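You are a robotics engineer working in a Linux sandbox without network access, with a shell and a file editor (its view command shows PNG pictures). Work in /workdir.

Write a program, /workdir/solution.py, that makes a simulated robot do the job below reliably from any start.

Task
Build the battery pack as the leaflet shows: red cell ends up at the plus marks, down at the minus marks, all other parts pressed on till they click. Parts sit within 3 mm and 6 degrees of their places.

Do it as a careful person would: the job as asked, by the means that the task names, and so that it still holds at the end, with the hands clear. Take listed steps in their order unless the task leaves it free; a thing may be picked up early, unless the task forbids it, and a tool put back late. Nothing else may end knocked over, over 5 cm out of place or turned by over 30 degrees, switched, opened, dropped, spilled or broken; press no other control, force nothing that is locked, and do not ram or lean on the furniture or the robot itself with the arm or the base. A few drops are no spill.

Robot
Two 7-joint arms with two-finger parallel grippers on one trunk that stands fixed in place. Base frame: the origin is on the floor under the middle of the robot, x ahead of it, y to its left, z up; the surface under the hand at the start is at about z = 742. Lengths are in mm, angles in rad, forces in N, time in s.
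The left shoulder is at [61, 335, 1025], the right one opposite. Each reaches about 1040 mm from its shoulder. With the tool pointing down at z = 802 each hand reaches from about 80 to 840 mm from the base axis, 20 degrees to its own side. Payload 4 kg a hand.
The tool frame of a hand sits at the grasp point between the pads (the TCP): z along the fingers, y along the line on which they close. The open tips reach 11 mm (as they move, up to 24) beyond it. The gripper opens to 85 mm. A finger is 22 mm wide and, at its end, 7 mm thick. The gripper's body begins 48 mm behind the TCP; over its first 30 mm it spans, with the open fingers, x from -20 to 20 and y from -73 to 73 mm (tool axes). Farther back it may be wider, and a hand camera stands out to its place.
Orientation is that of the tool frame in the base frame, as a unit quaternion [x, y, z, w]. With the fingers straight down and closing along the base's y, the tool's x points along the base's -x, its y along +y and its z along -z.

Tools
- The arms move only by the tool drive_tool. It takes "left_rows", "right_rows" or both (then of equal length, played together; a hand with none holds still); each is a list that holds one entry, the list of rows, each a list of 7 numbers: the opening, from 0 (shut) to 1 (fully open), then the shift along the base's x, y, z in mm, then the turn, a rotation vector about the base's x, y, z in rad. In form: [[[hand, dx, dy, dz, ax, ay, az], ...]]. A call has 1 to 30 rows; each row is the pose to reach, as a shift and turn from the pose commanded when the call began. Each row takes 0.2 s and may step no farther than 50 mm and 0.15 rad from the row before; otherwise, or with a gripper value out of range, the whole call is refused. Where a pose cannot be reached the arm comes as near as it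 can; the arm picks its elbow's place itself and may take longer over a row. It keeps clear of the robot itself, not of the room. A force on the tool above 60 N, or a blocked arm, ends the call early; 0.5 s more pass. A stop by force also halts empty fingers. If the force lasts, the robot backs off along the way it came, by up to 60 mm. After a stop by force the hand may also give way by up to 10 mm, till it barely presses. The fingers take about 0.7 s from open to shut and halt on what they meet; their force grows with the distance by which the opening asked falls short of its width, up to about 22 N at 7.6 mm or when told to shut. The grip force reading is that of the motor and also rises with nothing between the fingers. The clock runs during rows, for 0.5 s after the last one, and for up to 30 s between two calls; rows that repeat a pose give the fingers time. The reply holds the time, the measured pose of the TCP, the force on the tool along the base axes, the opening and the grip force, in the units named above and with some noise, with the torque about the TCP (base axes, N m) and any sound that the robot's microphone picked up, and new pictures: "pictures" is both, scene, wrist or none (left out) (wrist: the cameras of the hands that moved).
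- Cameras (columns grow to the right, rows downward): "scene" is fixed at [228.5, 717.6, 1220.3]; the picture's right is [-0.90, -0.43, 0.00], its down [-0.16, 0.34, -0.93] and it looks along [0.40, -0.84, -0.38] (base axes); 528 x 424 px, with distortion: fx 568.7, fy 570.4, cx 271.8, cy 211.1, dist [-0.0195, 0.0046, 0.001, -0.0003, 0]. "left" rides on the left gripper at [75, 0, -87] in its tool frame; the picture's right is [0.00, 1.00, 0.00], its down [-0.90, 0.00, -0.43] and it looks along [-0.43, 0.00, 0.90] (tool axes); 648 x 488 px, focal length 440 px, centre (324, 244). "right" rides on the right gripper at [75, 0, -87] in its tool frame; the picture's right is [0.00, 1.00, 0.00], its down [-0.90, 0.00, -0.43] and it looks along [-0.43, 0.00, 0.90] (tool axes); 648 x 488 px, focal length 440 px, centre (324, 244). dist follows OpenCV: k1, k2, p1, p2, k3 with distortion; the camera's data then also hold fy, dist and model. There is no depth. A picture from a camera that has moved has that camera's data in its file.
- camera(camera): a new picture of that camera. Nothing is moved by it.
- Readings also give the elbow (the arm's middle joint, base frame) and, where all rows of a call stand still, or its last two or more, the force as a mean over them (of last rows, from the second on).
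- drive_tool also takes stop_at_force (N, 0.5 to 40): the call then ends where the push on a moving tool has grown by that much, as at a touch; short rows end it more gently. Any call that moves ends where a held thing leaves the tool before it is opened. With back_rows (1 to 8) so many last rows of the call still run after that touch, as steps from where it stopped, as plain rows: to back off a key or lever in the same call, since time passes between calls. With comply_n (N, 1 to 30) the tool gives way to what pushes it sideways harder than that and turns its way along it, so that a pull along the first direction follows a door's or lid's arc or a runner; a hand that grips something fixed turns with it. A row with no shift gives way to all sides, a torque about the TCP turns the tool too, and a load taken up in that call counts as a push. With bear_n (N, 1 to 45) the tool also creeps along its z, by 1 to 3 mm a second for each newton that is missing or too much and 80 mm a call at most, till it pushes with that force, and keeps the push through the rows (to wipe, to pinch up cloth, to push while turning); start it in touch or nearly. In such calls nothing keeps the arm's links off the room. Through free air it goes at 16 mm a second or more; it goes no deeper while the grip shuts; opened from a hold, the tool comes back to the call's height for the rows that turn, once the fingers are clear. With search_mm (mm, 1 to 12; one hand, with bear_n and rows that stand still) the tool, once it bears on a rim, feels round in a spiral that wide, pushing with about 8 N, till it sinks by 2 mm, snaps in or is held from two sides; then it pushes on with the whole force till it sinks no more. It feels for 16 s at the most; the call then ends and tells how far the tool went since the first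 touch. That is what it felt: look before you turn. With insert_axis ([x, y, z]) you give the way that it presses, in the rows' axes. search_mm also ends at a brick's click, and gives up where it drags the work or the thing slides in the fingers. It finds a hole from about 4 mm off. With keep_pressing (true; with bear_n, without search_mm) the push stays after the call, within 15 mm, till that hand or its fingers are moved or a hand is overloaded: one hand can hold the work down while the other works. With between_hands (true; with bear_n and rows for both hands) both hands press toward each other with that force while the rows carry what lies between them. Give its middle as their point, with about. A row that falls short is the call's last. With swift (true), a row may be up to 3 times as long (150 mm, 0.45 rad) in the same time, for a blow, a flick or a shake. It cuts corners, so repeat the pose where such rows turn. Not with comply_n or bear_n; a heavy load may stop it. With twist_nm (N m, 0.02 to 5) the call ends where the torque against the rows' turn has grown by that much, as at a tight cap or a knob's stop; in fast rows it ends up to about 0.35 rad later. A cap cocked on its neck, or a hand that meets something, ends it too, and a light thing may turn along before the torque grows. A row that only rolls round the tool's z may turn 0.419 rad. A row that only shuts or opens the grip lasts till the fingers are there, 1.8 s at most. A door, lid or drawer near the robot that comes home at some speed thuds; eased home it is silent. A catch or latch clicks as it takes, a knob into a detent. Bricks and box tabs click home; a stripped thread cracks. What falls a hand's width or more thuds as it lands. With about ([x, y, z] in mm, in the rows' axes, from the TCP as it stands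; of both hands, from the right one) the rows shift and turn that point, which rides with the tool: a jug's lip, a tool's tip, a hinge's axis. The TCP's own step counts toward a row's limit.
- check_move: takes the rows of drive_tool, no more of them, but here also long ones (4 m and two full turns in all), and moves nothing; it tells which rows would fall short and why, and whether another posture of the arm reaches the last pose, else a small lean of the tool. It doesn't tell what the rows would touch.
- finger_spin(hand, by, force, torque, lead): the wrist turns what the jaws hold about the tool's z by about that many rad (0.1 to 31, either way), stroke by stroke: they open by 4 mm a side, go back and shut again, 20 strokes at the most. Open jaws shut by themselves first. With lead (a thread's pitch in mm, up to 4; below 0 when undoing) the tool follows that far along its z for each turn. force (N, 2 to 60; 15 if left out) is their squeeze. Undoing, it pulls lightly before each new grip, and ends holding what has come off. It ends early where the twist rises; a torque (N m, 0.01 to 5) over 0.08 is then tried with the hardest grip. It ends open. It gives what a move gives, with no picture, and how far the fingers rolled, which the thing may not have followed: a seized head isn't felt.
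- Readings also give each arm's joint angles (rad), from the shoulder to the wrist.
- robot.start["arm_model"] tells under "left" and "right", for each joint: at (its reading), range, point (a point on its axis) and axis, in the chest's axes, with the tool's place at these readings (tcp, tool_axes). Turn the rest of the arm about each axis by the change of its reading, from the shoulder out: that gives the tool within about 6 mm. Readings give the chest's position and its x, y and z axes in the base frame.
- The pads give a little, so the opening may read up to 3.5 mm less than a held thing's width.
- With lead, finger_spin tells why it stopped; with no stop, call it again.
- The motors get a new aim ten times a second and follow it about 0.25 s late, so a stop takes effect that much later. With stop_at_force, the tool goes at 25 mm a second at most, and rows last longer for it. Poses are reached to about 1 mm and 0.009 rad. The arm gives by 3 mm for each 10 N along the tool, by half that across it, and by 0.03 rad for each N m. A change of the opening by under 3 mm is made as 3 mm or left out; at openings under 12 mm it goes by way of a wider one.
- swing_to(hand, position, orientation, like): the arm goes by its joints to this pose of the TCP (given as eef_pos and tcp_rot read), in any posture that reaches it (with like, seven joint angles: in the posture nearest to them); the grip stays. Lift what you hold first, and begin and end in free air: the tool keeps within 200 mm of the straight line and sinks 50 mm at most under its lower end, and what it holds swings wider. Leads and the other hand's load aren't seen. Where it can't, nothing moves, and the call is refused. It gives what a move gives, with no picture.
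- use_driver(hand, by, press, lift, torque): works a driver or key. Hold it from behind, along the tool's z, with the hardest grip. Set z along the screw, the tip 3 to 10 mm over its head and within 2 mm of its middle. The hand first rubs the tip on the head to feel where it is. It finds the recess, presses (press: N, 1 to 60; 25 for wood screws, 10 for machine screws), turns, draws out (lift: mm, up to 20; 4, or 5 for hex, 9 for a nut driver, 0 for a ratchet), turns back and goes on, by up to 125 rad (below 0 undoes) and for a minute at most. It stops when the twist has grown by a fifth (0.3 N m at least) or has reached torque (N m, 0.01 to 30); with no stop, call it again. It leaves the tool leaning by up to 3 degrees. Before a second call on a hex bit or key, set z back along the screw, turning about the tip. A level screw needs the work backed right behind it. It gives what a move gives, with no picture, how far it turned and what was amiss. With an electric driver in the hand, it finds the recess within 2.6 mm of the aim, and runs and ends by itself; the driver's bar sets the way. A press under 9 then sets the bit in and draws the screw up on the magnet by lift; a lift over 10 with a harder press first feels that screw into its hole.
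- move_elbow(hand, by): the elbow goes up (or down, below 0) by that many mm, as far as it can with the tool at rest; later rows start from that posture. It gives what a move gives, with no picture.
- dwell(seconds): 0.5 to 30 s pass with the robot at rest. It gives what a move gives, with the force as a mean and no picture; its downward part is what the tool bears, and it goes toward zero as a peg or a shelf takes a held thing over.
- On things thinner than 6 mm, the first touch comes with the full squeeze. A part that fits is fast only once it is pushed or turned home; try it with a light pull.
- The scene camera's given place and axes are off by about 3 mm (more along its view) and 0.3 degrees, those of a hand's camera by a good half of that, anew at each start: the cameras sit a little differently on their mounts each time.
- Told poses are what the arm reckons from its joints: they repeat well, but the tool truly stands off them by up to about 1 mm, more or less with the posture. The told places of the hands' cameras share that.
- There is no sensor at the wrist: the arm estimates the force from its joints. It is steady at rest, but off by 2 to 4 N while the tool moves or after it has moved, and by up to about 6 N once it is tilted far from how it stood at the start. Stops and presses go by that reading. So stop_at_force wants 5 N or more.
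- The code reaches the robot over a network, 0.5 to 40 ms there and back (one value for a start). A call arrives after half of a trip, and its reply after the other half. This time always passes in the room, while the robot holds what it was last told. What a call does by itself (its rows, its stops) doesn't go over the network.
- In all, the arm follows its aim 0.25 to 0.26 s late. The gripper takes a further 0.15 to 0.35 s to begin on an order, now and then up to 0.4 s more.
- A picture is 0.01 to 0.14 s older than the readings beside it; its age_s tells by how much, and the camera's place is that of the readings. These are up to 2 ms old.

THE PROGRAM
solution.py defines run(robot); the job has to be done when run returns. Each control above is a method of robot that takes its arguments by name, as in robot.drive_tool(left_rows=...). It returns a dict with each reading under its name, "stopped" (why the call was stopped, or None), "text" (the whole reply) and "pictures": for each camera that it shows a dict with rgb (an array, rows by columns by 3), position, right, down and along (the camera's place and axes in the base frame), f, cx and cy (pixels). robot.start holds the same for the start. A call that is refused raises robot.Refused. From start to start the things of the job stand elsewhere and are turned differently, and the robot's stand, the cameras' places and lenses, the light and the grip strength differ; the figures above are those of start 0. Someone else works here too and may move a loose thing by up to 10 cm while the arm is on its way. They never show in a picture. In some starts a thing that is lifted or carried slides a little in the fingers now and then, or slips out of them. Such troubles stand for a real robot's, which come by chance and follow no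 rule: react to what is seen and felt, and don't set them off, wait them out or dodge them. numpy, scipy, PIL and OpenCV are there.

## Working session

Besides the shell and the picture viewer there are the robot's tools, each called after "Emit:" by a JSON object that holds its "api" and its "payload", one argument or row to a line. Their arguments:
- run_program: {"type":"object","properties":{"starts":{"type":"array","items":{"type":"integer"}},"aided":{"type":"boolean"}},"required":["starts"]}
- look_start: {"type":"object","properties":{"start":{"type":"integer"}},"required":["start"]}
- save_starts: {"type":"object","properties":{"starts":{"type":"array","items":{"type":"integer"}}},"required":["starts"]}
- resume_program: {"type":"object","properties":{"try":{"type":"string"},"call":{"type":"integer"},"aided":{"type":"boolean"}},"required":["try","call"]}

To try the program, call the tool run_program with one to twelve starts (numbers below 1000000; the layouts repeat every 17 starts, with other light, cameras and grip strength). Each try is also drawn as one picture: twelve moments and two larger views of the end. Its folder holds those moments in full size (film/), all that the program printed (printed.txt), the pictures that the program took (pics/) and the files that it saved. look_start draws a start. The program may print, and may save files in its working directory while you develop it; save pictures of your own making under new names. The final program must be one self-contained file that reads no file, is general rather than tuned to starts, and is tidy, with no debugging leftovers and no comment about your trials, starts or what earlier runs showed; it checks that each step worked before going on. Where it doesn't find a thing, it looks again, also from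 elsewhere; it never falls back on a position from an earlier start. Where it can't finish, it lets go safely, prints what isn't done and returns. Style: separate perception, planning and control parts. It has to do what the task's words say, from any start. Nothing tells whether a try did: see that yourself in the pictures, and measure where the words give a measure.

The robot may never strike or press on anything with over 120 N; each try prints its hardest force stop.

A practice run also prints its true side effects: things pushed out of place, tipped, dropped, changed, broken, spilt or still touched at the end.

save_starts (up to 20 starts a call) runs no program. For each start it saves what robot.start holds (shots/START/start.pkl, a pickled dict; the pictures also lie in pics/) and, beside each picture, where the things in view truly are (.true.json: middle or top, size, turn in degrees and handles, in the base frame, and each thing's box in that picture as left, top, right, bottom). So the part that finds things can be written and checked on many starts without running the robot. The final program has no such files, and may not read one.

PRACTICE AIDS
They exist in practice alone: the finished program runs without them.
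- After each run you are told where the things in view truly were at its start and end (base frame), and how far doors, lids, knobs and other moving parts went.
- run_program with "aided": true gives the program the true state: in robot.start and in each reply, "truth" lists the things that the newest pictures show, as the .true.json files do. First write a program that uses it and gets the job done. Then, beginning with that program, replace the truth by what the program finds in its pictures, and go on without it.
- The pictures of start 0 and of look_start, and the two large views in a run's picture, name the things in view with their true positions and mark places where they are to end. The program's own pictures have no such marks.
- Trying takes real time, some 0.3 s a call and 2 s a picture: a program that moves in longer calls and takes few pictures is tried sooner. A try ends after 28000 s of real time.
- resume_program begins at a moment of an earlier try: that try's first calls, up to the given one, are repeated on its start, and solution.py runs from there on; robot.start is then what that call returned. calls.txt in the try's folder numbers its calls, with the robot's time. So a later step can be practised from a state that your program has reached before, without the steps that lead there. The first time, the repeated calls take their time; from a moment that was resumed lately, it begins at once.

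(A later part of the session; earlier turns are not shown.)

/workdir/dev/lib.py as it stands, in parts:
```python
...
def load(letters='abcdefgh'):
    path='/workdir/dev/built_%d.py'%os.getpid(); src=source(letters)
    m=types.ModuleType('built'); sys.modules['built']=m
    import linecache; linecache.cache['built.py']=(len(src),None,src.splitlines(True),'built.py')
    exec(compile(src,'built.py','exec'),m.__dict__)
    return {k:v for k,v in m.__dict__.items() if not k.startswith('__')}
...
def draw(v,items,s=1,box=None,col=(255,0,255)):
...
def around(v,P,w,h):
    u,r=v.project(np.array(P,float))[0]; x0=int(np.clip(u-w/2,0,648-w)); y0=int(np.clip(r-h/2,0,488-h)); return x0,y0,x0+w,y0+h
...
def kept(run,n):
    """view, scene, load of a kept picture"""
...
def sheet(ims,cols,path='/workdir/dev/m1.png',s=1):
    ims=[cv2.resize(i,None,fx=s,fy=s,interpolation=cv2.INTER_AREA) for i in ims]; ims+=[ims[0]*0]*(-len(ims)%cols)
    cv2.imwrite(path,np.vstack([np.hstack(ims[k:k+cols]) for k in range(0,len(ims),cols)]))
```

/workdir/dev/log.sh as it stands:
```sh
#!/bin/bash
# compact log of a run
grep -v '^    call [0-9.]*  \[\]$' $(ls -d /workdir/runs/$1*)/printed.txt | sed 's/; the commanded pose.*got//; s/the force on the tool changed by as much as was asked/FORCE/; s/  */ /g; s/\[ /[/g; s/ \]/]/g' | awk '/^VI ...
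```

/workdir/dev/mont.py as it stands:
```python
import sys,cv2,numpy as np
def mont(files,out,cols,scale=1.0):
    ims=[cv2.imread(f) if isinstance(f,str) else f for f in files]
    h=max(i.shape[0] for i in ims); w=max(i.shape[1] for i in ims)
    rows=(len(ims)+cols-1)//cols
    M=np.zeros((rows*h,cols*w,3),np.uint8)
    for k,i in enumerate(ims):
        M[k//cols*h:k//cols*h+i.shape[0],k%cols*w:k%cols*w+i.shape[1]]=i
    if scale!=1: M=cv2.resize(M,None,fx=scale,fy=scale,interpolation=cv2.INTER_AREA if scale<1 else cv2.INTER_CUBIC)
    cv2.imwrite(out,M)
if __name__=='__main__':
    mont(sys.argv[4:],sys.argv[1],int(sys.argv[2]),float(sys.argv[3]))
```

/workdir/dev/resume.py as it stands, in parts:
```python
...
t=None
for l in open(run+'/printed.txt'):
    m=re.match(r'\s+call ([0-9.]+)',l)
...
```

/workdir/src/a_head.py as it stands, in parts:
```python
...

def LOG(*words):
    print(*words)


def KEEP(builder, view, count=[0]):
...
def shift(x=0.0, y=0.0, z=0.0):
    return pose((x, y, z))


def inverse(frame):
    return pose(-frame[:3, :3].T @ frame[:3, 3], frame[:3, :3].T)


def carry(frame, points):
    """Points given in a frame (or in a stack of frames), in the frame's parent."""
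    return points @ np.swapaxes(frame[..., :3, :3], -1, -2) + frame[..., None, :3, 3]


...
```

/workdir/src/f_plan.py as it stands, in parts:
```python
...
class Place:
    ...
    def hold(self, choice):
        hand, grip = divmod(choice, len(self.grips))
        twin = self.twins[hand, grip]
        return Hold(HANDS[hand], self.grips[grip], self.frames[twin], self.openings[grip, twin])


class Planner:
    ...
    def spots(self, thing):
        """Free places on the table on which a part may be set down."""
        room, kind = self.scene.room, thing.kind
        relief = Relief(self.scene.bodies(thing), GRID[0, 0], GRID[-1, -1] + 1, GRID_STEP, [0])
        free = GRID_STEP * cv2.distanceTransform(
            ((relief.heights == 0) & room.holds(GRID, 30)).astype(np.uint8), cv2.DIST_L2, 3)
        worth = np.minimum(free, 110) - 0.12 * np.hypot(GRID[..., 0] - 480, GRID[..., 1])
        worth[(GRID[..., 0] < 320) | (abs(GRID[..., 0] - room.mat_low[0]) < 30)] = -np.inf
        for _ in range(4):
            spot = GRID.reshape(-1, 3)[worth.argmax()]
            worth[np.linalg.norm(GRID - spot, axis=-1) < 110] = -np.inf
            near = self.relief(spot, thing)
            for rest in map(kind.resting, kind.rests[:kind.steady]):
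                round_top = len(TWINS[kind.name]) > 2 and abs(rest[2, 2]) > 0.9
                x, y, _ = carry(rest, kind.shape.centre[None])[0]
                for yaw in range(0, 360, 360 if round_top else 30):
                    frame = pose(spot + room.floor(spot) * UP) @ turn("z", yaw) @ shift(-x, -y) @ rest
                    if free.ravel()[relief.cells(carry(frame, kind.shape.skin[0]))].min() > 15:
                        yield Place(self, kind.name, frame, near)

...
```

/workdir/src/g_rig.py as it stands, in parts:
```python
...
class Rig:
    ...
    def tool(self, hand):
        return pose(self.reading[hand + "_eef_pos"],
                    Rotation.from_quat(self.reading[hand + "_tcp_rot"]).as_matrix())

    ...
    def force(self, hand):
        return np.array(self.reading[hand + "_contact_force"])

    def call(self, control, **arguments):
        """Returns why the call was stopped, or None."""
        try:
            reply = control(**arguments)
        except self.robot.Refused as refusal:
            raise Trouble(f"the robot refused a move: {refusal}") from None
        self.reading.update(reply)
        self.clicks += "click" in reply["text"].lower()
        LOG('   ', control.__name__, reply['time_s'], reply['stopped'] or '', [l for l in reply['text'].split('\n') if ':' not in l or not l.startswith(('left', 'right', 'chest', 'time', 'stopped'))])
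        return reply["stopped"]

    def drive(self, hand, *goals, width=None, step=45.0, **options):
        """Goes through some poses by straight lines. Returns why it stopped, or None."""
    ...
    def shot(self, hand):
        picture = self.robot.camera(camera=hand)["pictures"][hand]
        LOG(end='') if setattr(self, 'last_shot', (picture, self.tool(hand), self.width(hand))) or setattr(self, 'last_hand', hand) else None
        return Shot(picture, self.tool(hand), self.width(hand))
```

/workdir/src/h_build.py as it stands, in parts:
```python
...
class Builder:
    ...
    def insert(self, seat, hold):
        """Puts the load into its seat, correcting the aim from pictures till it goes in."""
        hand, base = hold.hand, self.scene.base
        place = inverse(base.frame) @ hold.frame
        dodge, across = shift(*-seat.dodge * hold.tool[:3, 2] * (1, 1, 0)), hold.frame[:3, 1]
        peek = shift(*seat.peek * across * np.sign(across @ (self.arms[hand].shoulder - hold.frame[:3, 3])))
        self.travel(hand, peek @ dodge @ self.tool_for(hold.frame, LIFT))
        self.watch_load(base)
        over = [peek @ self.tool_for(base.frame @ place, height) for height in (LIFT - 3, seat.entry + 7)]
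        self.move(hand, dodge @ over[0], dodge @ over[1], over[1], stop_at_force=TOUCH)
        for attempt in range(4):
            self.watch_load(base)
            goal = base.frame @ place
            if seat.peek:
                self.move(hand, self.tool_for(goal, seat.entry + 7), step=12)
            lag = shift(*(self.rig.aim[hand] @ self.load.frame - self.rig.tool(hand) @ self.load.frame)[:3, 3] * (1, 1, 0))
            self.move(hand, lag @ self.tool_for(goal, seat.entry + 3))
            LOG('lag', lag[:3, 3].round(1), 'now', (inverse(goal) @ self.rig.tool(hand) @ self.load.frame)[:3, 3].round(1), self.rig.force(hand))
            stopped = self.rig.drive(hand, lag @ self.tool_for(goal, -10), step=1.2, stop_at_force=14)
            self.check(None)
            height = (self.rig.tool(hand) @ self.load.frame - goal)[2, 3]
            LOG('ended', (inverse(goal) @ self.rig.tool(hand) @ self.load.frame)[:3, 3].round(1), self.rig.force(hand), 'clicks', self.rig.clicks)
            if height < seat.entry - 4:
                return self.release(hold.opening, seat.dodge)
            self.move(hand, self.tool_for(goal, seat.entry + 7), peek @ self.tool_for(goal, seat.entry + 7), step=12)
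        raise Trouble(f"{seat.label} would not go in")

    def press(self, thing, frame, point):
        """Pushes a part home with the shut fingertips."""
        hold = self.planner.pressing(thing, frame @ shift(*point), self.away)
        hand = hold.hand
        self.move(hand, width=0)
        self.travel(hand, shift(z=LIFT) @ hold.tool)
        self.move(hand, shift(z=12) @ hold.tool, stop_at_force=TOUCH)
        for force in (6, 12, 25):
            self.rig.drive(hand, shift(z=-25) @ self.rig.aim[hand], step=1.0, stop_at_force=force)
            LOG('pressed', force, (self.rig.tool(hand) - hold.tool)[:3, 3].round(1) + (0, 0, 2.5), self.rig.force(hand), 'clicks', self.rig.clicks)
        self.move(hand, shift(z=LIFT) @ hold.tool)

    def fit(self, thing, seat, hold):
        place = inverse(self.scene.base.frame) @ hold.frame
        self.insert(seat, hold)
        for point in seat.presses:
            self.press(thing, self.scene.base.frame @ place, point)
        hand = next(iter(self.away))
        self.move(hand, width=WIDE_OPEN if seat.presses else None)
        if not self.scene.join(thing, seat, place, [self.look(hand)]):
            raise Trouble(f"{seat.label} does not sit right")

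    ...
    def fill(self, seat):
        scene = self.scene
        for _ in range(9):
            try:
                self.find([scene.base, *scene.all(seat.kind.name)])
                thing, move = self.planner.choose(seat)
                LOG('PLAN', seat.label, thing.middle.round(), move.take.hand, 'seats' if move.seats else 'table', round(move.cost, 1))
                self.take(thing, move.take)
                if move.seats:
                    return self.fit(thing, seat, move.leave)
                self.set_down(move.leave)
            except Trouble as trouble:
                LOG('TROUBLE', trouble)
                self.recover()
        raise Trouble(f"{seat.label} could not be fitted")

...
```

View /workdir/dev/m1.png

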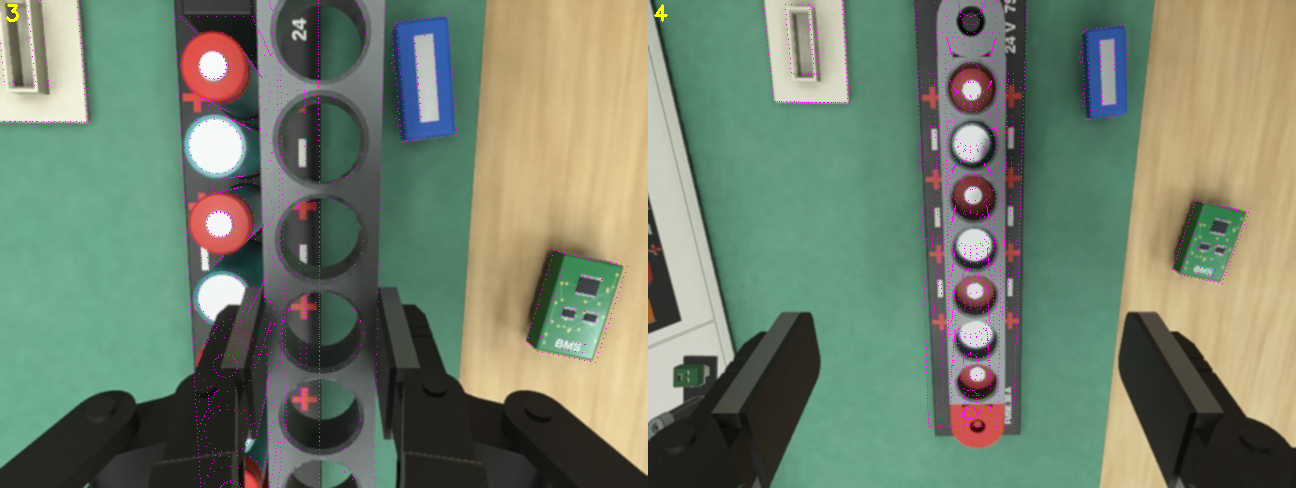

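```bash
cd /workdir && python - <<'E'
import re
p='src/a_head.py'; s=open(p).read()
s=s.replace('''def LOG(*words):
    print(*words)
''','''def LOG(*words):
    with open('log.txt', 'a') as file:
        print(*words, file=file)
''')
open(p,'w').write(s)
p='src/g_rig.py'; s=open(p).read()
s=s.replace('''self.clicks += "click" in reply["text"].lower()''','''self.clicks += any(sound in reply["text"] for sound in ("snap", "click"))''')
s=s.replace('''LOG(end='') if setattr''','''LOG() if setattr''')
open(p,'w').write(s)
p='src/h_build.py'; s=open(p).read()
s=s.replace('''            if height < seat.entry - 4:
                return self.release''','''            if height < seat.entry - 4:
                if seat.presses and self.rig.clicks == clicks:
                    self.rig.drive(hand, shift(z=-28) @ self.rig.aim[hand], step=1.5, stop_at_force=32)
                    LOG('pushed', (inverse(goal) @ self.rig.tool(hand) @ self.load.frame)[:3, 3].round(1), self.rig.force(hand), 'clicks', self.rig.clicks)
                return self.release''')
s=s.replace('''        hand, base = hold.hand, self.scene.base
        place = inverse(base.frame) @ hold.frame
        dodge''','''        hand, base, clicks = hold.hand, self.scene.base, self.rig.clicks
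        place = inverse(base.frame) @ hold.frame
        dodge''')
s=s.replace('''        self.insert(seat, hold)
        for point in seat.presses:
            self.press(thing, self.scene.base.frame @ place, point)
''','''        clicks = self.rig.clicks
        self.insert(seat, hold)
        for point in seat.presses:
            if self.rig.clicks == clicks:
                self.press(thing, self.scene.base.frame @ place, point)
''')
s=s.replace("for force in (6, 12, 25):","for force in (34,):").replace("shift(z=-25) @ self.rig.aim[hand], step=1.0, stop_at_force=force","shift(z=-42) @ self.rig.aim[hand], step=1.5, stop_at_force=force")
s=s.replace("for _ in range(9):","for _ in range(4):")
open(p,'w').write(s)
E
sed -i 's#/printed.txt#/log.txt#' dev/log.sh
sed -i "s#for l in open(run+'/printed.txt'):#for l in open((glob.glob(run+'/log.txt')+[run+'/printed.txt'])[0]):#" dev/resume.py
python dev/resume.py 014 30
```

```text
1662 solution.py
try 014_start0 call 139
```

Emit:
{"api": "resume_program", "payload": {
  "try": "014_start0",
  "call": 139
}}

```text
start 0: the program ran to its end; ended at 657 s after 239 calls; force stops 0; side effects: none; picture: runs/018_start0/film.png
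truly, at the start (base frame, mm): battery pack base middle [569.0, -111.0, 783.0], turned -89.0 degrees; teal battery cell middle [371.0, 68.0, 775.0], turned 99.0 degrees; teal battery cell middle [494.0, 126.0, 777.0], turned 106.0 degrees; teal battery cell middle [593.0, 167.0, 781.0], turned -90.0 degrees; teal battery cell middle [633.0, 167.0, 781.0], turned -90.0 degrees; teal battery cell middle [533.0, 215.0, 781.0], turned -90.0 degrees; teal battery cell middle [573.0, 215.0, 781.0], turned -90.0 degrees; teal battery cell middle [716.0, 278.0, 777.0], turned -76.0 degrees; upper cell holder middle [688.0, 10.0, 751.0], turned -89.0 degrees; blue cell link middle [718.0, -418.0, 753.0], turned 19.0 degrees; blue cell link middle [382.0, -297.0, 751.0], turned 46.0 degrees; blue cell link middle [490.0, -195.0, 753.0], turned 97.0 degrees; red terminal cap middle [688.0, -322.0, 756.0], turned 62.0 degrees; green protection module middle [408.0, -89.0, 750.0], turned 169.0 degrees; orange blade fuse middle [617.0, -342.0, 747.0], turned -160.0 degrees; cell rack middle [573.0, 191.0, 752.0], turned 0.0 degrees
truly, at the end (base frame, mm): battery pack base middle [570.0, -111.0, 783.0], turned -89.0 degrees; teal battery cell middle [570.0, -136.0, 782.0], turned 63.0 degrees; teal battery cell middle [568.0, -32.0, 782.0], turned 151.0 degrees; teal battery cell middle [569.0, -58.0, 782.0], turned -109.0 degrees; teal battery cell middle [571.0, -188.0, 782.0], turned -30.0 degrees; teal battery cell middle [570.0, -110.0, 782.0], turned -136.0 degrees; teal battery cell middle [571.0, -162.0, 782.0], turned -145.0 degrees; teal battery cell middle [569.0, -84.0, 782.0], turned -103.0 degrees; upper cell holder middle [569.0, -110.0, 818.0], turned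 -89.0 degrees; blue cell link middle [571.0, -175.0, 829.0], turned 91.0 degrees; blue cell link middle [569.0, -71.0, 829.0], turned 91.0 degrees; blue cell link middle [570.0, -123.0, 829.0], turned 91.0 degrees; red terminal cap middle [568.0, -32.0, 832.0], turned 62.0 degrees; green protection module middle [417.0, 0.0, 750.0], turned -60.0 degrees; cell rack middle [573.0, 191.0, 752.0], turned 0.0 degrees; fuse stand middle [673.0, -227.0, 750.0], turned 0.0 degrees
Not done: the module could not be fitted
```

```bash
cd /workdir && dev/log.sh 018 | grep -v '^$' | cut -c1-150
```

```text
PLAN the holder [687. 11. 751.] left seats 5.8
V1 track holder [0.7 -0.7 -0.] [-0.1 0.2 -0.1] found 0.94 len 2225
grip 30.8 servo [-0. 0.1 0.2] [-1. 0.6 -2.3]
V2 in hand holder [-0.5 -0.1 0.9] [-0. 0.3 -0.] found 0.71 len 2145
track base [0.3 0.2 -0.6] [0.3 -0.1 0.] found 0.81 len 1265
V3 in hand holder [-0.1 -0.1 0.] [-0. -0. 0.1] found 0.81 len 2135
track base [-0.1 0.2 0.] [-0.1 0.1 -0.] found 0.81 len 1780
lag [-0.1 -0.2 0.] now [0.4 0.3 19.9] [0.3 1.6 -1.2]
 call 271.7 stopped in row 25 (left hand): FORCE []
ended [0.5 -0.1 1.1] [-2.2 1.6 1.5] clicks 0
 call 276.0 ['heard: snap']
pushed [2.8 0.1 -8.7] [-10.2 7.5 24.] clicks 1
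V4 track base [-0.1 -0.4 0.3] [0.2 -0.1 0.1] found 0.99 len 1720
join holder [0. 0.2 -0.4] [-0.4 -0. -0.] found 0.88 len 2245
PLAN a link [382. -297. 751.] right seats 0.4
V5 track link [-0.6 0.7 -0.] [0. -0. 0.] found 0.95 len 504
grip 0.0 servo [-0.2 0.1 -0.] [1.1 0. 0.9]
TROUBLE the fingers missed the link
PLAN a link [381. -296. 751.] right seats 0.1
V6 track link [1.4 1.4 0.] [-0. 0. -0.6] found 0.01 len 505
TROUBLE the link is not where it was
V7 V8 PLAN a link [343. -211. 751.] left seats 0.4
V9 track link [1.5 -0.8 0.1] [-0. 0. -0.2] found 0.91 len 502
grip 23.1 servo [0.4 0.2 0.7] [-2. 0.2 -1.3]
V10 in hand link [0.7 -0.3 -0.3] [-0. 1.5 0.] found 0.89 len 725
track base [-0.1 0.5 -0.1] [-0. 0.1 0.2] found 0.95 len 2360
V11 in hand link [0.2 0. -0.3] [0. 0.2 0.] found 0.90 len 726
track base [0.3 0.1 0.1] [0.1 -0.2 -0.1] found 0.87 len 2695
lag [0.3 0.2 -0.] now [0.1 -0.4 13.2] [-0.4 3. -0.2]
 call 339.4 stopped in row 19 (left hand): FORCE []
ended [-0.5 -0.7 3.3] [-2.3 1. 2.6] clicks 1
 call 343.8 stopped in row 19 (left hand): FORCE ['heard: snap']
pushed [-1. -0.6 -1.2] [-1.2 2.5 1.9] clicks 2
V12 track base [0.1 -0.1 0.] [-0. 0.1 -0.] found 0.92 len 2840
join link [0.3 0. 0.3] [-0.5 0. 0.1] found 0.99 len 495
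PLAN a link [489. -195. 753.] right seats 2.3
V13 track link [-0.4 0.1 -0.] [0. 0. 0.1] found 0.96 len 504
grip 23.1 servo [-0.1 -0.1 -0.1] [0.6 0.1 0.]
V14 in hand link [0.7 -0.6 -0.8] [-0.1 1.4 0.] found 0.94 len 709
track base [-1.2 0.1 -0.1] [-0.1 -0.1 0.1] found 0.97 len 2485
V15 in hand link [0. -0.2 -0.] [-0. 0.1 0.] found 0.94 len 706
track base [-0. 0. 0.6] [0.1 0.1 0.1] found 0.92 len 2905
lag [0.1 0.2 -0.] now [0.1 -0.2 13.3] [1.1 0.8 -0.2]
 call 373.9 stopped in row 18 (right hand): FORCE []
ended [-0.3 0.1 2.5] [-0.4 1. 2.1] clicks 2
 call 377.8 stopped in row 16 (right hand): FORCE ['heard: snap']
pushed [-0.3 0.1 -1.1] [-0.8 -0.2 1.8] clicks 3
V16 track base [0.3 -0.1 -0.5] [-0.1 -0. 0.] found 0.95 len 3210
join link [0.1 -0. 0.2] [1.1 0.2 -0.1] found 1.00 len 441
PLAN a link [718. -417. 753.] right seats 3.7
V17 track link [-0.9 0.6 0.] [-0. -0. -0.2] found 0.96 len 504
grip 23.1 servo [0. -0.2 0.1] [1.7 0.8 0.1]
V18 in hand link [1. -0.9 -0.6] [-0.1 1.5 0.1] found 0.93 len 702
track base [-0.4 0. -0.1] [-0.1 0. -0.1] found 0.95 len 2550
V19 in hand link [-0.5 0.2 0.2] [0. -0.2 0.1] found 0.94 len 705
track base [0.1 -0.3 0.6] [0. 0. 0.] found 0.95 len 2930
lag [0.4 0.1 0.] now [-0.4 1. 13.4] [-0.2 0.6 0.6]
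 call 406.1 stopped in row 18 (right hand): FORCE []
ended [-0.2 0.5 2.3] [0. 1.7 3.4] clicks 3
 call 410.0 stopped in row 17 (right hand): FORCE ['heard: snap']
pushed [-0.5 0.4 -2.4] [0. 1.2 2.1] clicks 4
V20 track base [0.2 0.4 -0.6] [0.1 -0. 0.1] found 0.93 len 2850
join link [0.1 0.1 0.2] [1. -0.2 -0.1] found 1.00 len 441
PLAN the cap [688. -321. 756.] right seats 5.8
V21 track cap [-0.3 0.1 0.1] [0. -0. 0.4] found 0.93 len 288
grip 23.7 servo [0.1 -0.2 0.] [0.7 0.5 1.4]
V22 in hand cap [0. -0.6 0.] [-0. -1.7 0.] found 0.57 len 454
track base [0.3 -0.1 -0.] [-0. 0. -0.] found 0.87 len 2435
V23 in hand cap [-0.3 -0. -0.4] [0. -0.3 -0.] found 0.53 len 460
track base [0.2 -0. 0.3] [0.2 -0. -0.] found 0.83 len 2565
lag [0.2 0. 0.] now [0.1 0.2 12.7] [0.7 -0.5 -0.2]
 call 436.8 stopped in row 19 (right hand): FORCE ['heard: snap']
ended [-1.3 0.1 1.2] [0.4 2.4 1.7] clicks 5
V24 track base [-0.1 -0.3 -0.2] [-0.1 0. -0.] found 0.89 len 3185
join cap [-1.3 0.2 0.1] [3. -0.5 -0.2] found 0.89 len 284
PLAN the module [407. -89. 750.] right seats 0.4
V25 track module [0.4 1. -0.1] [0. 0. 0.2] found 0.77 len 584
grip 50.1 servo [0.1 -0.2 0.4] [1.1 1.3 1.2]
V26 in hand module [0.2 -0.6 -0.5] [0. -1.5 -0.1] found 0.64 len 865
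track base [-0.5 -0.1 0.1] [-0.3 -0.1 -0.] found 0.96 len 2655
V27 in hand module [-0.3 -0.2 -0.1] [0. 0.4 -0.] found 0.42 len 861
track base [-1.1 -0.6 -0.4] [-0.1 0. 0.6] found 0.55 len 1365
lag [0.1 -0. -0.] now [0.2 -0.2 10.4] [1.6 -1.5 0.4]
 call 472.5 stopped in row 11 (right hand): FORCE []
ended [-0.6 0.5 8.2] [0.2 0.2 2.2] clicks 5
V28 in hand module [0.6 -0.3 0.3] [-0. 1.8 -0.] found 0.43 len 860
track base [0.3 0.4 -0.2] [0.1 0. -0.2] found 0.68 len 1090
lag [0. 0.2 0.] now [-0.2 0.4 10.4] [1.5 -1.1 -0.1]
 call 476.9 stopped in row 10 (right hand): FORCE []
ended [-0.9 0.7 8.2] [1.2 1.1 1.6] clicks 5
V29 in hand module [0.3 -0.1 -0.3] [0. 0.7 -0.] found 0.44 len 854
track base [0.8 -0.2 -0.] [-0. 0. -0.4] found 0.67 len 1065
lag [0. 0.6 0.] now [-0.6 -0.5 10.3] [0.2 0.4 -0.7]
 call 481.3 stopped in row 9 (right hand): FORCE []
ended [-1.6 0.8 8.1] [-0.5 0.5 1.5] clicks 5
V30 in hand module [-0.1 0.1 0.5] [-0. -0.1 0.] found 0.46 len 856
track base [0.5 0.4 0.1] [-0. -0. -0.2] found 0.62 len 1070
lag [0. -0.1 -0.] now [0.2 0.2 10.4] [0.4 0.4 0.2]
 call 486.1 stopped in row 12 (right hand): FORCE []
ended [-1. 0.5 7.2] [-0.3 -0.5 1.9] clicks 5
TROUBLE the module would not go in
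V31 in hand module [0.3 0.1 0.2] [-0. -1.3 -0.] found 0.63 len 859
 call 500.0 stopped in row 11 (right hand): FORCE []
set down [0.2 0.1 1.1] [0.4 -1.5 0.8]
PLAN the module [416. 0. 751.] right seats 0.1
V32 track module [0.5 0. -1.1] [0. -0.2 -0.] found 0.83 len 582
grip 50.1 servo [-0.2 0. -0.1] [0. 0.7 0.5]
V33 in hand module [-0.1 -0.6 0.] [0. 0.2 -0.1] found 0.64 len 856
track base [-0.5 0.8 0.5] [0. -0. 0.4] found 0.95 len 2670
V34 in hand module [0.3 0.1 0.] [0. 2.4 -0.] found 0.41 len 850
track base [0.3 -0.5 -0.4] [-0.1 0. -0.1] found 0.62 len 1160
lag [0.2 -0.1 0.] now [0.6 0.1 10.9] [-0.2 0.5 0.3]
 call 523.1 stopped in row 11 (right hand): FORCE []
ended [-1. 0.9 7.1] [0.2 1.4 2.1] clicks 5
V35 in hand module [0.3 -0.2 -0.1] [-0. 0.4 0.] found 0.38 len 851
track base [-0.5 0.4 -0.2] [0.2 0. 0.] found 0.70 len 1055
lag [-0.1 -0.1 0.] now [0.1 -0.1 10.7] [-0.1 0.2 0.4]
 call 528.1 stopped in row 12 (right hand): FORCE []
ended [-1. 0.8 5.9] [2.2 0.4 -1.6] clicks 5
V36 in hand module [0. 0.1 -0.3] [-0. 0.3 0.] found 0.43 len 852
track base [0.6 -0.1 0.] [-0. -0. -0.] found 0.71 len 1035
lag [0.3 -0.2 -0.] now [0.4 0.7 11.7] [0.7 -0.2 0.1]
 call 532.8 stopped in row 11 (right hand): FORCE []
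ended [-0.9 0.9 8.1] [0.8 0.5 1.7] clicks 5
V37 in hand module [0. 0. -0.1] [-0. 0.6 0.] found 0.43 len 846
track base [-0.1 -0.1 -0.] [-0. 0. 0.1] found 0.70 len 1090
lag [0. -0.1 0.] now [1. 0. 10.3] [0.9 0.5 0.]
 call 537.5 stopped in row 10 (right hand): FORCE []
ended [-0.7 0.6 8.] [-0.2 1.5 2.] clicks 5
TROUBLE the module would not go in
V38 in hand module [0.4 0. 0.] [-0. -1.7 0.] found 0.64 len 856
 call 551.4 stopped in row 11 (right hand): FORCE []
set down [0.4 0.1 0.1] [0.1 -0.9 0.7]
PLAN the module [416. 0. 750.] right seats 0.1
V39 track module [-0.1 -0.1 -0.1] [-0. -0. 0.2] found 0.83 len 583
grip 50.1 servo [-0.6 -0.4 -0.3] [1.1 -1.4 0.8]
V40 in hand module [-0.3 -0.9 -0.2] [-0. 0. -0.1] found 0.59 len 861
track base [-0.8 0.2 0.6] [-0. 0. 0.1] found 0.94 len 2625
V41 in hand module [0.1 0.3 -0.2] [0. 1.9 0.] found 0.38 len 857
track base [0.5 -0.2 -0.4] [-0.1 -0.1 0.1] found 0.68 len 1160
lag [0.5 0.3 0.] now [-0.1 1.2 10.9] [0.3 0. -0.1]
 call 574.3 stopped in row 11 (right hand): FORCE []
ended [-0.8 0.8 7.5] [0.2 0.5 1.7] clicks 5
V42 in hand module [0.1 -0.3 0.1] [0. 0.2 -0.] found 0.42 len 850
track base [-0.1 0. -0.2] [0.1 0.1 -0.] found 0.70 len 1070
lag [-0.2 0.3 0.] now [-1. -0.1 9.9] [1.2 1.1 0.]
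 call 579.0 stopped in row 11 (right hand): FORCE []
ended [-1. 0.3 7.8] [0.1 0.7 1.8] clicks 5
V43 in hand module [0.3 0. -0.1] [-0. 0. 0.1] found 0.39 len 854
track base [-0.4 -0.1 -0.] [0. 0. 0.2] found 0.68 len 1065
lag [0.2 0.4 0.] now [-2.4 1. 10.5] [0.9 2.4 0.2]
 call 583.4 stopped in row 10 (right hand): FORCE []
ended [-1.7 0.6 8.2] [0.8 0.8 1.1] clicks 5
V44 in hand module [-0. 0.2 0.1] [0. 0.3 -0.] found 0.42 len 855
track base [0.8 0.2 0.] [-0. -0. -0.2] found 0.70 len 1085
lag [-0.3 -0.1 0.] now [0.1 0. 10.3] [0. -0.8 -0.3]
 call 588.0 stopped in row 11 (right hand): FORCE []
ended [-1. 0.4 8.] [-0.2 -0.1 1.1] clicks 5
TROUBLE the module would not go in
V45 in hand module [0.2 -0.2 -0.2] [-0.1 -1.7 0.1] found 0.63 len 861
 call 602.0 stopped in row 11 (right hand): FORCE []
set down [-0.1 0.3 0.4] [1.3 -0.1 1.7]
PLAN the module [416. 0. 750.] right seats 0.1
V46 track module [0.5 -0.4 -0.4] [-0.2 -0.1 0.] found 0.84 len 582
grip 50.1 servo [-0.1 -0.1 -0.3] [1.3 0.3 0.2]
V47 in hand module [-0.5 -0.4 0.3] [0. -0. -0.] found 0.63 len 860
track base [-0.1 0.4 0.6] [0. 0. 0.] found 0.96 len 2645
V48 in hand module [0.4 0.1 -0.3] [0. 2.7 -0.] found 0.38 len 850
track base [0.3 -0.4 -0.5] [0. 0. -0.1] found 0.59 len 1130
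lag [0.2 0.3 -0.] now [-0.2 -0.3 10.2] [-0.8 -0.3 -0.8]
 call 624.9 stopped in row 11 (right hand): FORCE []
ended [-1.1 0.7 7.8] [-0.1 1.2 1.9] clicks 5
V49 in hand module [0.4 -0.1 -0.] [0. 0.3 -0.] found 0.37 len 853
track base [-0.3 0. -0.1] [-0.1 -0. 0.1] found 0.70 len 1085
lag [-0.2 0.4 0.] now [-0.5 -1. 10.3] [0.4 0.7 -1.]
 call 629.5 stopped in row 10 (right hand): FORCE []
ended [-1.6 0.8 8.1] [2.1 1.3 1.9] clicks 5
V50 in hand module [-0.2 0. -0.2] [0. -0. -0.] found 0.39 len 854
track base [0.2 0.1 0.] [-0. -0. -0.1] found 0.70 len 1085
lag [0.3 -0.1 0.] now [3.7 0.1 9.7] [0.6 -1.3 -0.1]
 call 634.3 stopped in row 8 (right hand): FORCE []
ended [2.6 -0.1 9.4] [0.7 -0.8 1.] clicks 5
V51 in hand module [0.4 -0.1 -0.1] [-0. 0.4 0.] found 0.43 len 855
track base [0. -0.2 -0.1] [0.1 0. 0.] found 0.72 len 1040
lag [0. 0. -0.] now [-0.4 -0.3 11.1] [1. -0.6 0.5]
 call 640.2 stopped in row 13 (right hand): FORCE []
ended [-0.9 0.6 5.9] [1.3 0.5 0.5] clicks 5
TROUBLE the module would not go in
V52 in hand module [-0.2 0. -0.] [-0. -2.2 0.] found 0.63 len 862
 call 653.6 stopped in row 9 (right hand): FORCE []
set down [0. -0.1 3.] [1.1 1.1 0.1]
```

```bash
cd /workdir && cat > dev/z.py <<'E'
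"""python dev/z.py RUN scale w h n n : zoom on the load (raw | overlay)"""
from lib import *
a=sys.argv[1:]; s=float(a[1]); w,h=int(a[2]),int(a[3]); ims=[]
for n in map(int,a[4:]):
    v,sc,ld=kept(a[0],n); items=[t.body for t in sc.things if t.frame is not None]+([(ld[0].shape,v.tool@ld[1])] if ld else [])
    box=around(v,v.tool[:3,3]+v.tool[:3,2]*15,w,h)
    ims+=[draw(v,[],s,box),draw(v,items,s,box)]
sheet(ims,2)
E
python dev/z.py 018 2 320 260 26 27
```

```text
(no output)
```

View /workdir/dev/m1.png

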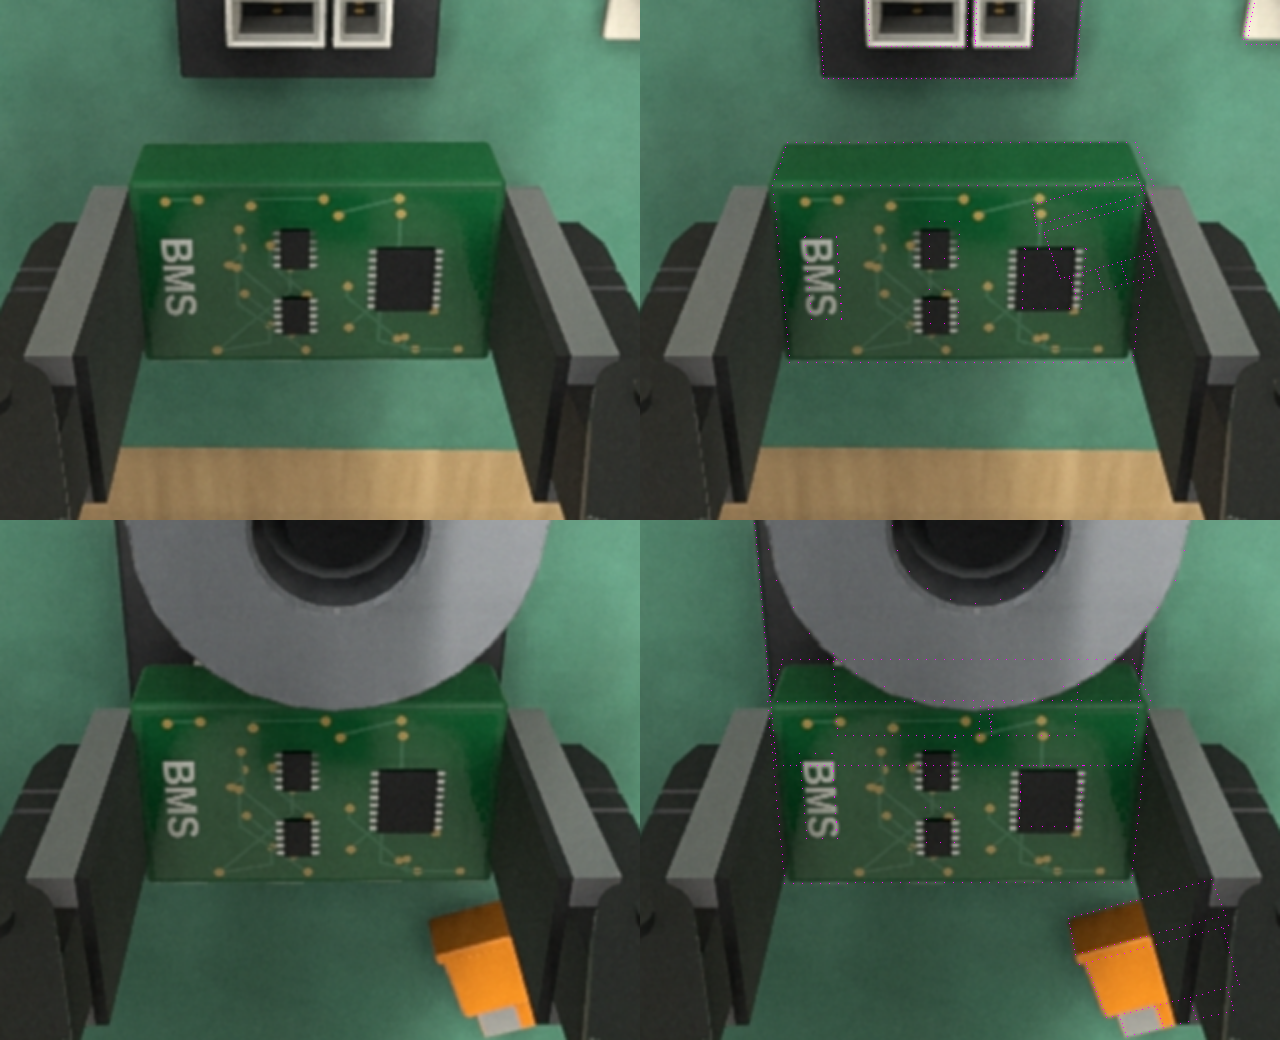

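```bash
cd /workdir && ls runs/007_start0/*.pkl | wc -l && python - <<'E'
import pickle,glob
for f in sorted(glob.glob('/workdir/runs/007_start0/*.pkl')):
    d=pickle.load(open(f,'rb')); print(f[-11:],d.get('tag'),list(d.keys()) if f.endswith('000.pkl') else '')
E
python - <<'E'
import sys; sys.path.insert(0,'/workdir/dev')
from lib import *
ims=[]
for n in (26,33):
    v,sc,ld=kept('018',n); P=carry(sc.base.frame,np.array([[158,0,17.]]))[0]; box=around(v,P,130,90)
    ims+=[draw(v,[],5,box),draw(v,[sc.base.body],5,box)]
sheet(ims,2)
E
```

```text
31
shot001.pkl cal 
shot002.pkl cal 
shot003.pkl cal 
shot004.pkl link hover 
shot005.pkl link held 
shot006.pkl link 
shot007.pkl link 
shot008.pkl link 
shot009.pkl link held 
shot010.pkl cap hover 
shot011.pkl cap held 
shot012.pkl cap 
shot013.pkl cap 
shot014.pkl cap 
shot015.pkl cap held 
shot016.pkl module hover 
shot017.pkl module held 
shot018.pkl module 
shot019.pkl module 
shot020.pkl module 
shot021.pkl module held 
shot022.pkl fuse hover 
shot023.pkl fuse held 
shot024.pkl fuse 
shot025.pkl fuse 
shot026.pkl fuse 
shot027.pkl fuse held 
shot028.pkl holder hover 
shot029.pkl holder held 
shot030.pkl holder 
shot031.pkl holder 
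```

View /workdir/dev/m1.png

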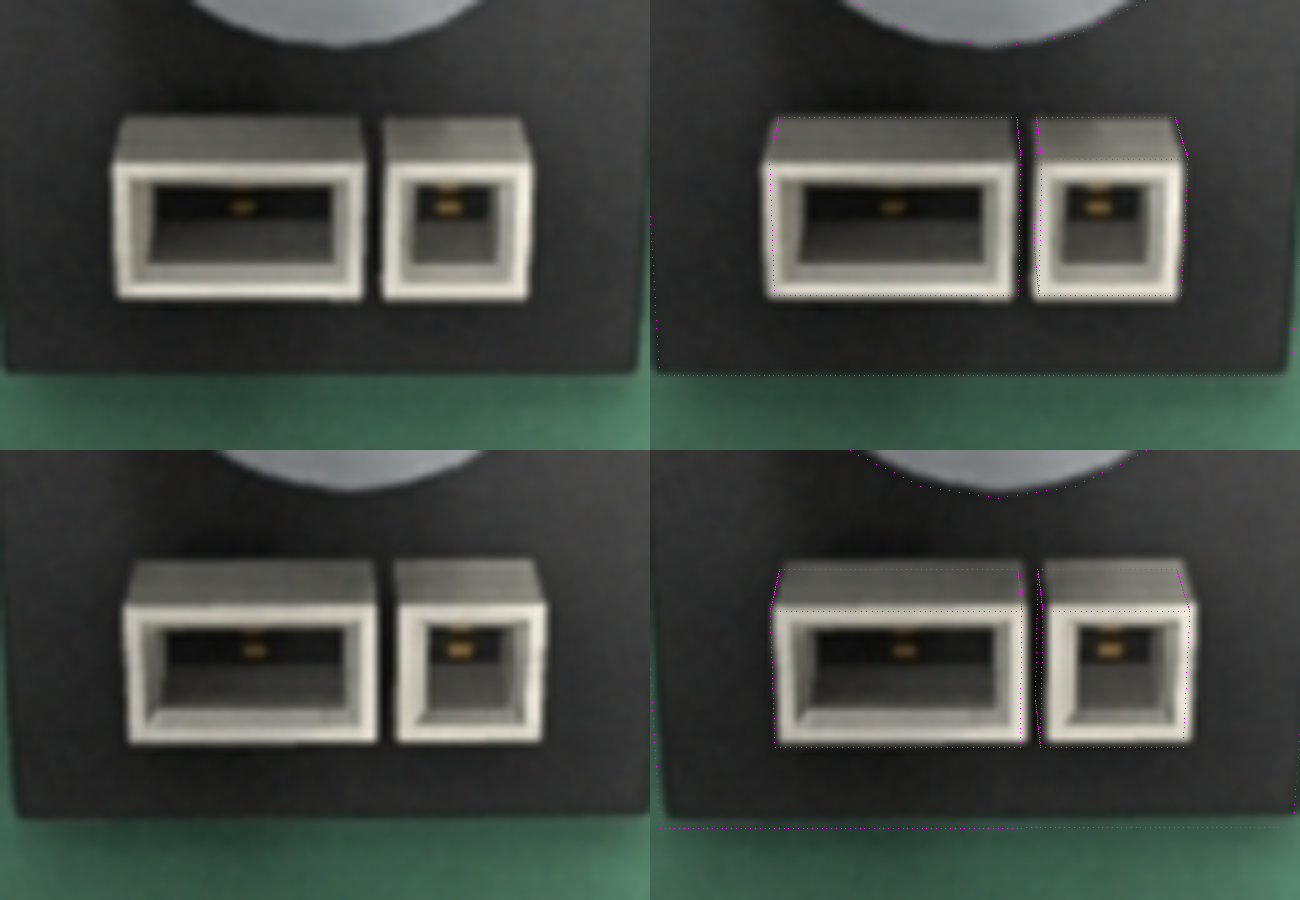

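```bash
cd /workdir && python - <<'E'
import sys; sys.path.insert(0,'/workdir/dev')
from lib import *
ims=[]
for n in (17,18,19,20):
    d=pickle.load(open(f'/workdir/runs/007_start0/shot{n:03d}.pkl','rb')); im=d['pic']['rgb'][...,::-1].copy(); ims.append(im)
sheet(ims,2)
E
cat start0/pics/000_left.json | head -c 600; ls shots/0/pics; python - <<'E'
import json,glob
for f in glob.glob('/workdir/shots/0/pics/*scene*.true.json'):
    d=json.load(open(f)); 
    for t in (d if isinstance(d,list) else d.get('things',d)): 
        if any(k in str(t) for k in ('module','fuse','base')): print(t)
E
```

```text
{"position": [459.7, 93.6, 1089.9], "right": [-0.0008, 1.0, -0.0001], "down": [0.9023, 0.0008, 0.431], "along": [0.431, 0.0003, -0.9023], "f": 439.8, "cx": 324.0, "cy": 244.0, "age_s": 0.042}000_left.json
000_left.png
000_left.true.json
000_right.json
000_right.png
000_right.true.json
000_scene.json
000_scene.png
000_scene.true.json
{'name': 'battery pack base', 'centre': [569.0, -111.0, 783.0], 'size': [358.0, 68.0, 83.0], 'yaw': -89.0, 'tilt': 0, 'foot_top_z': [742.0, 825.0], 'box': [236, 207, 349, 326]}
{'name': 'green protection module', 'centre': [408.0, -89.0, 750.0], 'size': [30.0, 50.0, 20.0], 'yaw': 169.0, 'tilt': 0, 'foot_top_z': [740.0, 760.0], 'box': [371, 279, 401, 303]}
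{'name': 'orange blade fuse', 'centre': [617.0, -342.0, 747.0], 'size': [31.0, 10.0, 32.0], 'yaw': -160.0, 'tilt': 88, 'foot_top_z': [741.0, 753.0]}
```

View /workdir/dev/m1.png

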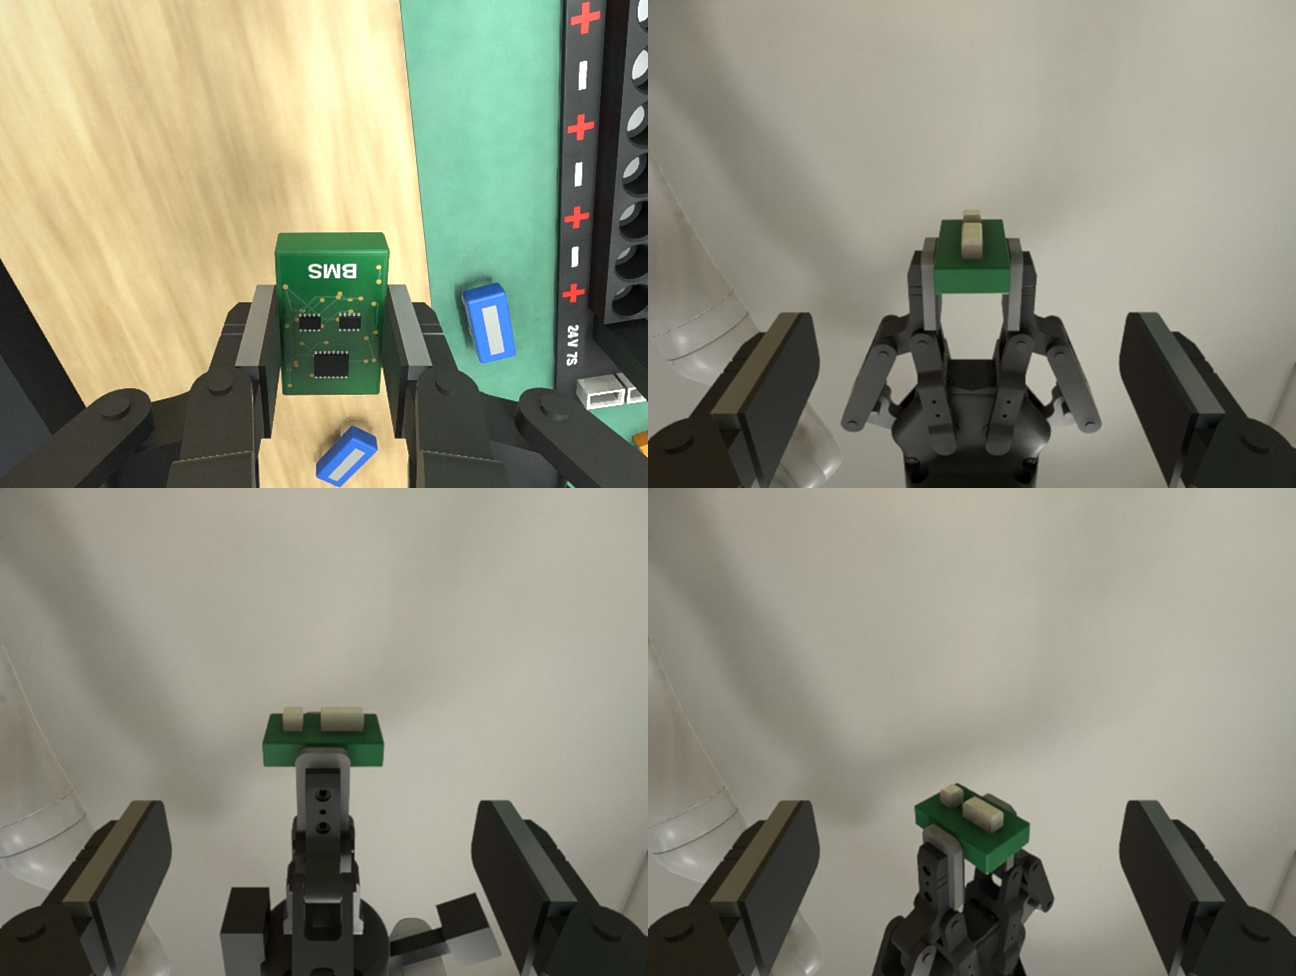

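```bash
cd /workdir && awk '$2>470 && $2<474' runs/018*/calls.txt; cat > solution.py <<'E'
import numpy as np
def run(robot):
    def show(tag,r):
        t=[(x['name'][-6:],x['centre'],x['yaw'],x['tilt']) for x in r.get('truth') or [] if 'module' in x['name'] or 'base' in x['name']]
        print(tag,r['time_s'],r['right_eef_pos'],r['right_contact_force'],r['right_width'],(r['stopped'] or '')[:30],'snap' in r['text'],t)
    show('start',robot.start)
    for f in (8,14,20,26,32):
        r=robot.drive_tool(right_rows=[[[0,0,0,0,0,0,0]]*10],bear_n=f,pictures='wrist'); show(f,r)
    print(r['text'][-400:])
E
```

```text
255 472.5 s drive_tool
256 473.4 s drive_tool
257 473.4 s camera
```

Emit:
{"api": "resume_program", "payload": {
  "try": "018_start0",
  "call": 255,
  "aided": true
}}

```text
start 0: the program ran to its end; ended at 485 s after 5 calls; force stops 0; side effects: pack base is still touched; pack guard is still touched; picture: runs/019_start0/film.png
truly, at the start (base frame, mm): battery pack base middle [569.0, -111.0, 783.0], turned -89.0 degrees; teal battery cell middle [371.0, 68.0, 775.0], turned 99.0 degrees; teal battery cell middle [494.0, 126.0, 777.0], turned 106.0 degrees; teal battery cell middle [593.0, 167.0, 781.0], turned -90.0 degrees; teal battery cell middle [633.0, 167.0, 781.0], turned -90.0 degrees; teal battery cell middle [533.0, 215.0, 781.0], turned -90.0 degrees; teal battery cell middle [573.0, 215.0, 781.0], turned -90.0 degrees; teal battery cell middle [716.0, 278.0, 777.0], turned -76.0 degrees; upper cell holder middle [688.0, 10.0, 751.0], turned -89.0 degrees; blue cell link middle [718.0, -418.0, 753.0], turned 19.0 degrees; blue cell link middle [382.0, -297.0, 751.0], turned 46.0 degrees; blue cell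 link middle [490.0, -195.0, 753.0], turned 97.0 degrees; red terminal cap middle [688.0, -322.0, 756.0], turned 62.0 degrees; green protection module middle [408.0, -89.0, 750.0], turned 169.0 degrees; orange blade fuse middle [617.0, -342.0, 747.0], turned -160.0 degrees; cell rack middle [573.0, 191.0, 752.0], turned 0.0 degrees
truly, at the end (base frame, mm): battery pack base middle [570.0, -111.0, 783.0], turned -89.0 degrees; teal battery cell middle [571.0, -137.0, 782.0], turned 63.0 degrees; teal battery cell middle [568.0, -32.0, 782.0], turned 151.0 degrees; teal battery cell middle [569.0, -58.0, 782.0], turned -109.0 degrees; teal battery cell middle [571.0, -188.0, 782.0], turned -30.0 degrees; teal battery cell middle [570.0, -110.0, 782.0], turned -136.0 degrees; teal battery cell middle [571.0, -162.0, 782.0], turned -145.0 degrees; teal battery cell middle [570.0, -84.0, 782.0], turned -103.0 degrees; upper cell holder middle [570.0, -110.0, 818.0], turned -89.0 degrees; blue cell link middle [571.0, -175.0, 829.0], turned 91.0 degrees; blue cell link middle [569.0, -71.0, 829.0], turned 91.0 degrees; blue cell link middle [570.0, -123.0, 829.0], turned 91.0 degrees; red terminal cap middle [568.0, -32.0, 832.0], turned 63.0 degrees; green protection module middle [573.0, -268.0, 763.0], turned -89.0 degrees; orange blade fuse middle [617.0, -342.0, 747.0], turned -160.0 degrees; fuse stand middle [673.0, -227.0, 750.0], turned 0.0 degrees
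start 472.4 [572.8, -269.2, 790.4] [1.0, 0.1, 3.0] 50.1 stopped in row 11 (right hand) False [('k base', [570.0, -111.0, 783.0], -89.0, 0), ('module', [573.0, -269.0, 770.0], -89.0, 1)]
8 474.9 [572.9, -269.2, 790.0] [0.2, 0.4, 8.5] 50.1  False [('k base', [570.0, -111.0, 783.0], -89.0, 0), ('module', [573.0, -269.0, 769.0], -89.0, 1)]
14 477.4 [572.8, -269.4, 789.9] [-1.7, 0.2, 13.7] 50.1  False [('k base', [570.0, -111.0, 783.0], -89.0, 0), ('module', [573.0, -269.0, 769.0], -89.0, 1)]
20 480.0 [572.8, -269.3, 789.4] [-4.8, -0.7, 19.5] 50.1  False [('k base', [570.0, -111.0, 783.0], -89.0, 0), ('module', [573.0, -269.0, 769.0], -89.0, 1)]
26 482.5 [573.0, -268.9, 782.2] [-6.2, -1.4, 25.0] 50.1  True [('k base', [570.0, -111.0, 783.0], -89.0, 0), ('module', [573.0, -268.0, 763.0], -89.0, 0)]
32 485.1 [573.3, -268.8, 767.9] [-6.9, -0.7, 28.6] 49.7  False [('k base', [570.0, -111.0, 783.0], -89.0, 0), ('module', [573.0, -268.0, 763.0], -89.0, 0)]
right_mean force: [-6.26, -0.56, 26.06]
right_moment: [-0.15, 0.39, 0.0]
right_width: 49.7
right_grasp_force: 21.8
right_joint angles: [0.093, 0.82, -0.024, 1.593, 0.009, 0.726, 1.477]
right_elbow: [366.9, -307.1, 1312.1]
right joints allow a turn about the tool's z of: [5.411, -2.443]
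chest position: [-0.6, 0.2, 1025.0]
chest axes: [[1.0, 0.0, 0.0007], [0.0, 1.0, -0.0002], [-0.0007, 0.0002, 1.0]]
```

```bash
cd /workdir && cat > solution.py <<'E'
import numpy as np
def run(robot):
    def show(tag,r):
        t=[(x['centre'],x['tilt']) for x in r.get('truth') or [] if 'module' in x['name']]
        print(tag,r['time_s'],r['right_eef_pos'],r['right_contact_force'],r['right_width'],(r['stopped'] or '')[:130],'snap' in r['text'],t, [l for l in r['text'].split('\n') if not l.startswith(('left','right','chest','time','stopped','truth'))][:3])
    for f in (18,22,):
        r=robot.drive_tool(right_rows=[[[0,0,0,0,0,0,0]]*6],bear_n=f,insert_axis=[0,0,-1],pictures='wrist'); show(f,r)
        r=robot.drive_tool(right_rows=[[[0,0,0,0,0,0,0]]*3]); show('still',r)
    for f in (26,):
        r=robot.drive_tool(right_rows=[[[0,0,0,0,0,0,0]]*6],bear_n=f,insert_axis=[0,0,-1],pictures='wrist'); show(f,r)
    r=robot.drive_tool(right_rows=[[[0.72,0,0,0,0,0,0]]]); show('open',r)
    r=robot.drive_tool(right_rows=[[[0.72,0,0,20,0,0,0]]]); show('up20',r)
E
```

```text
(no output)
```

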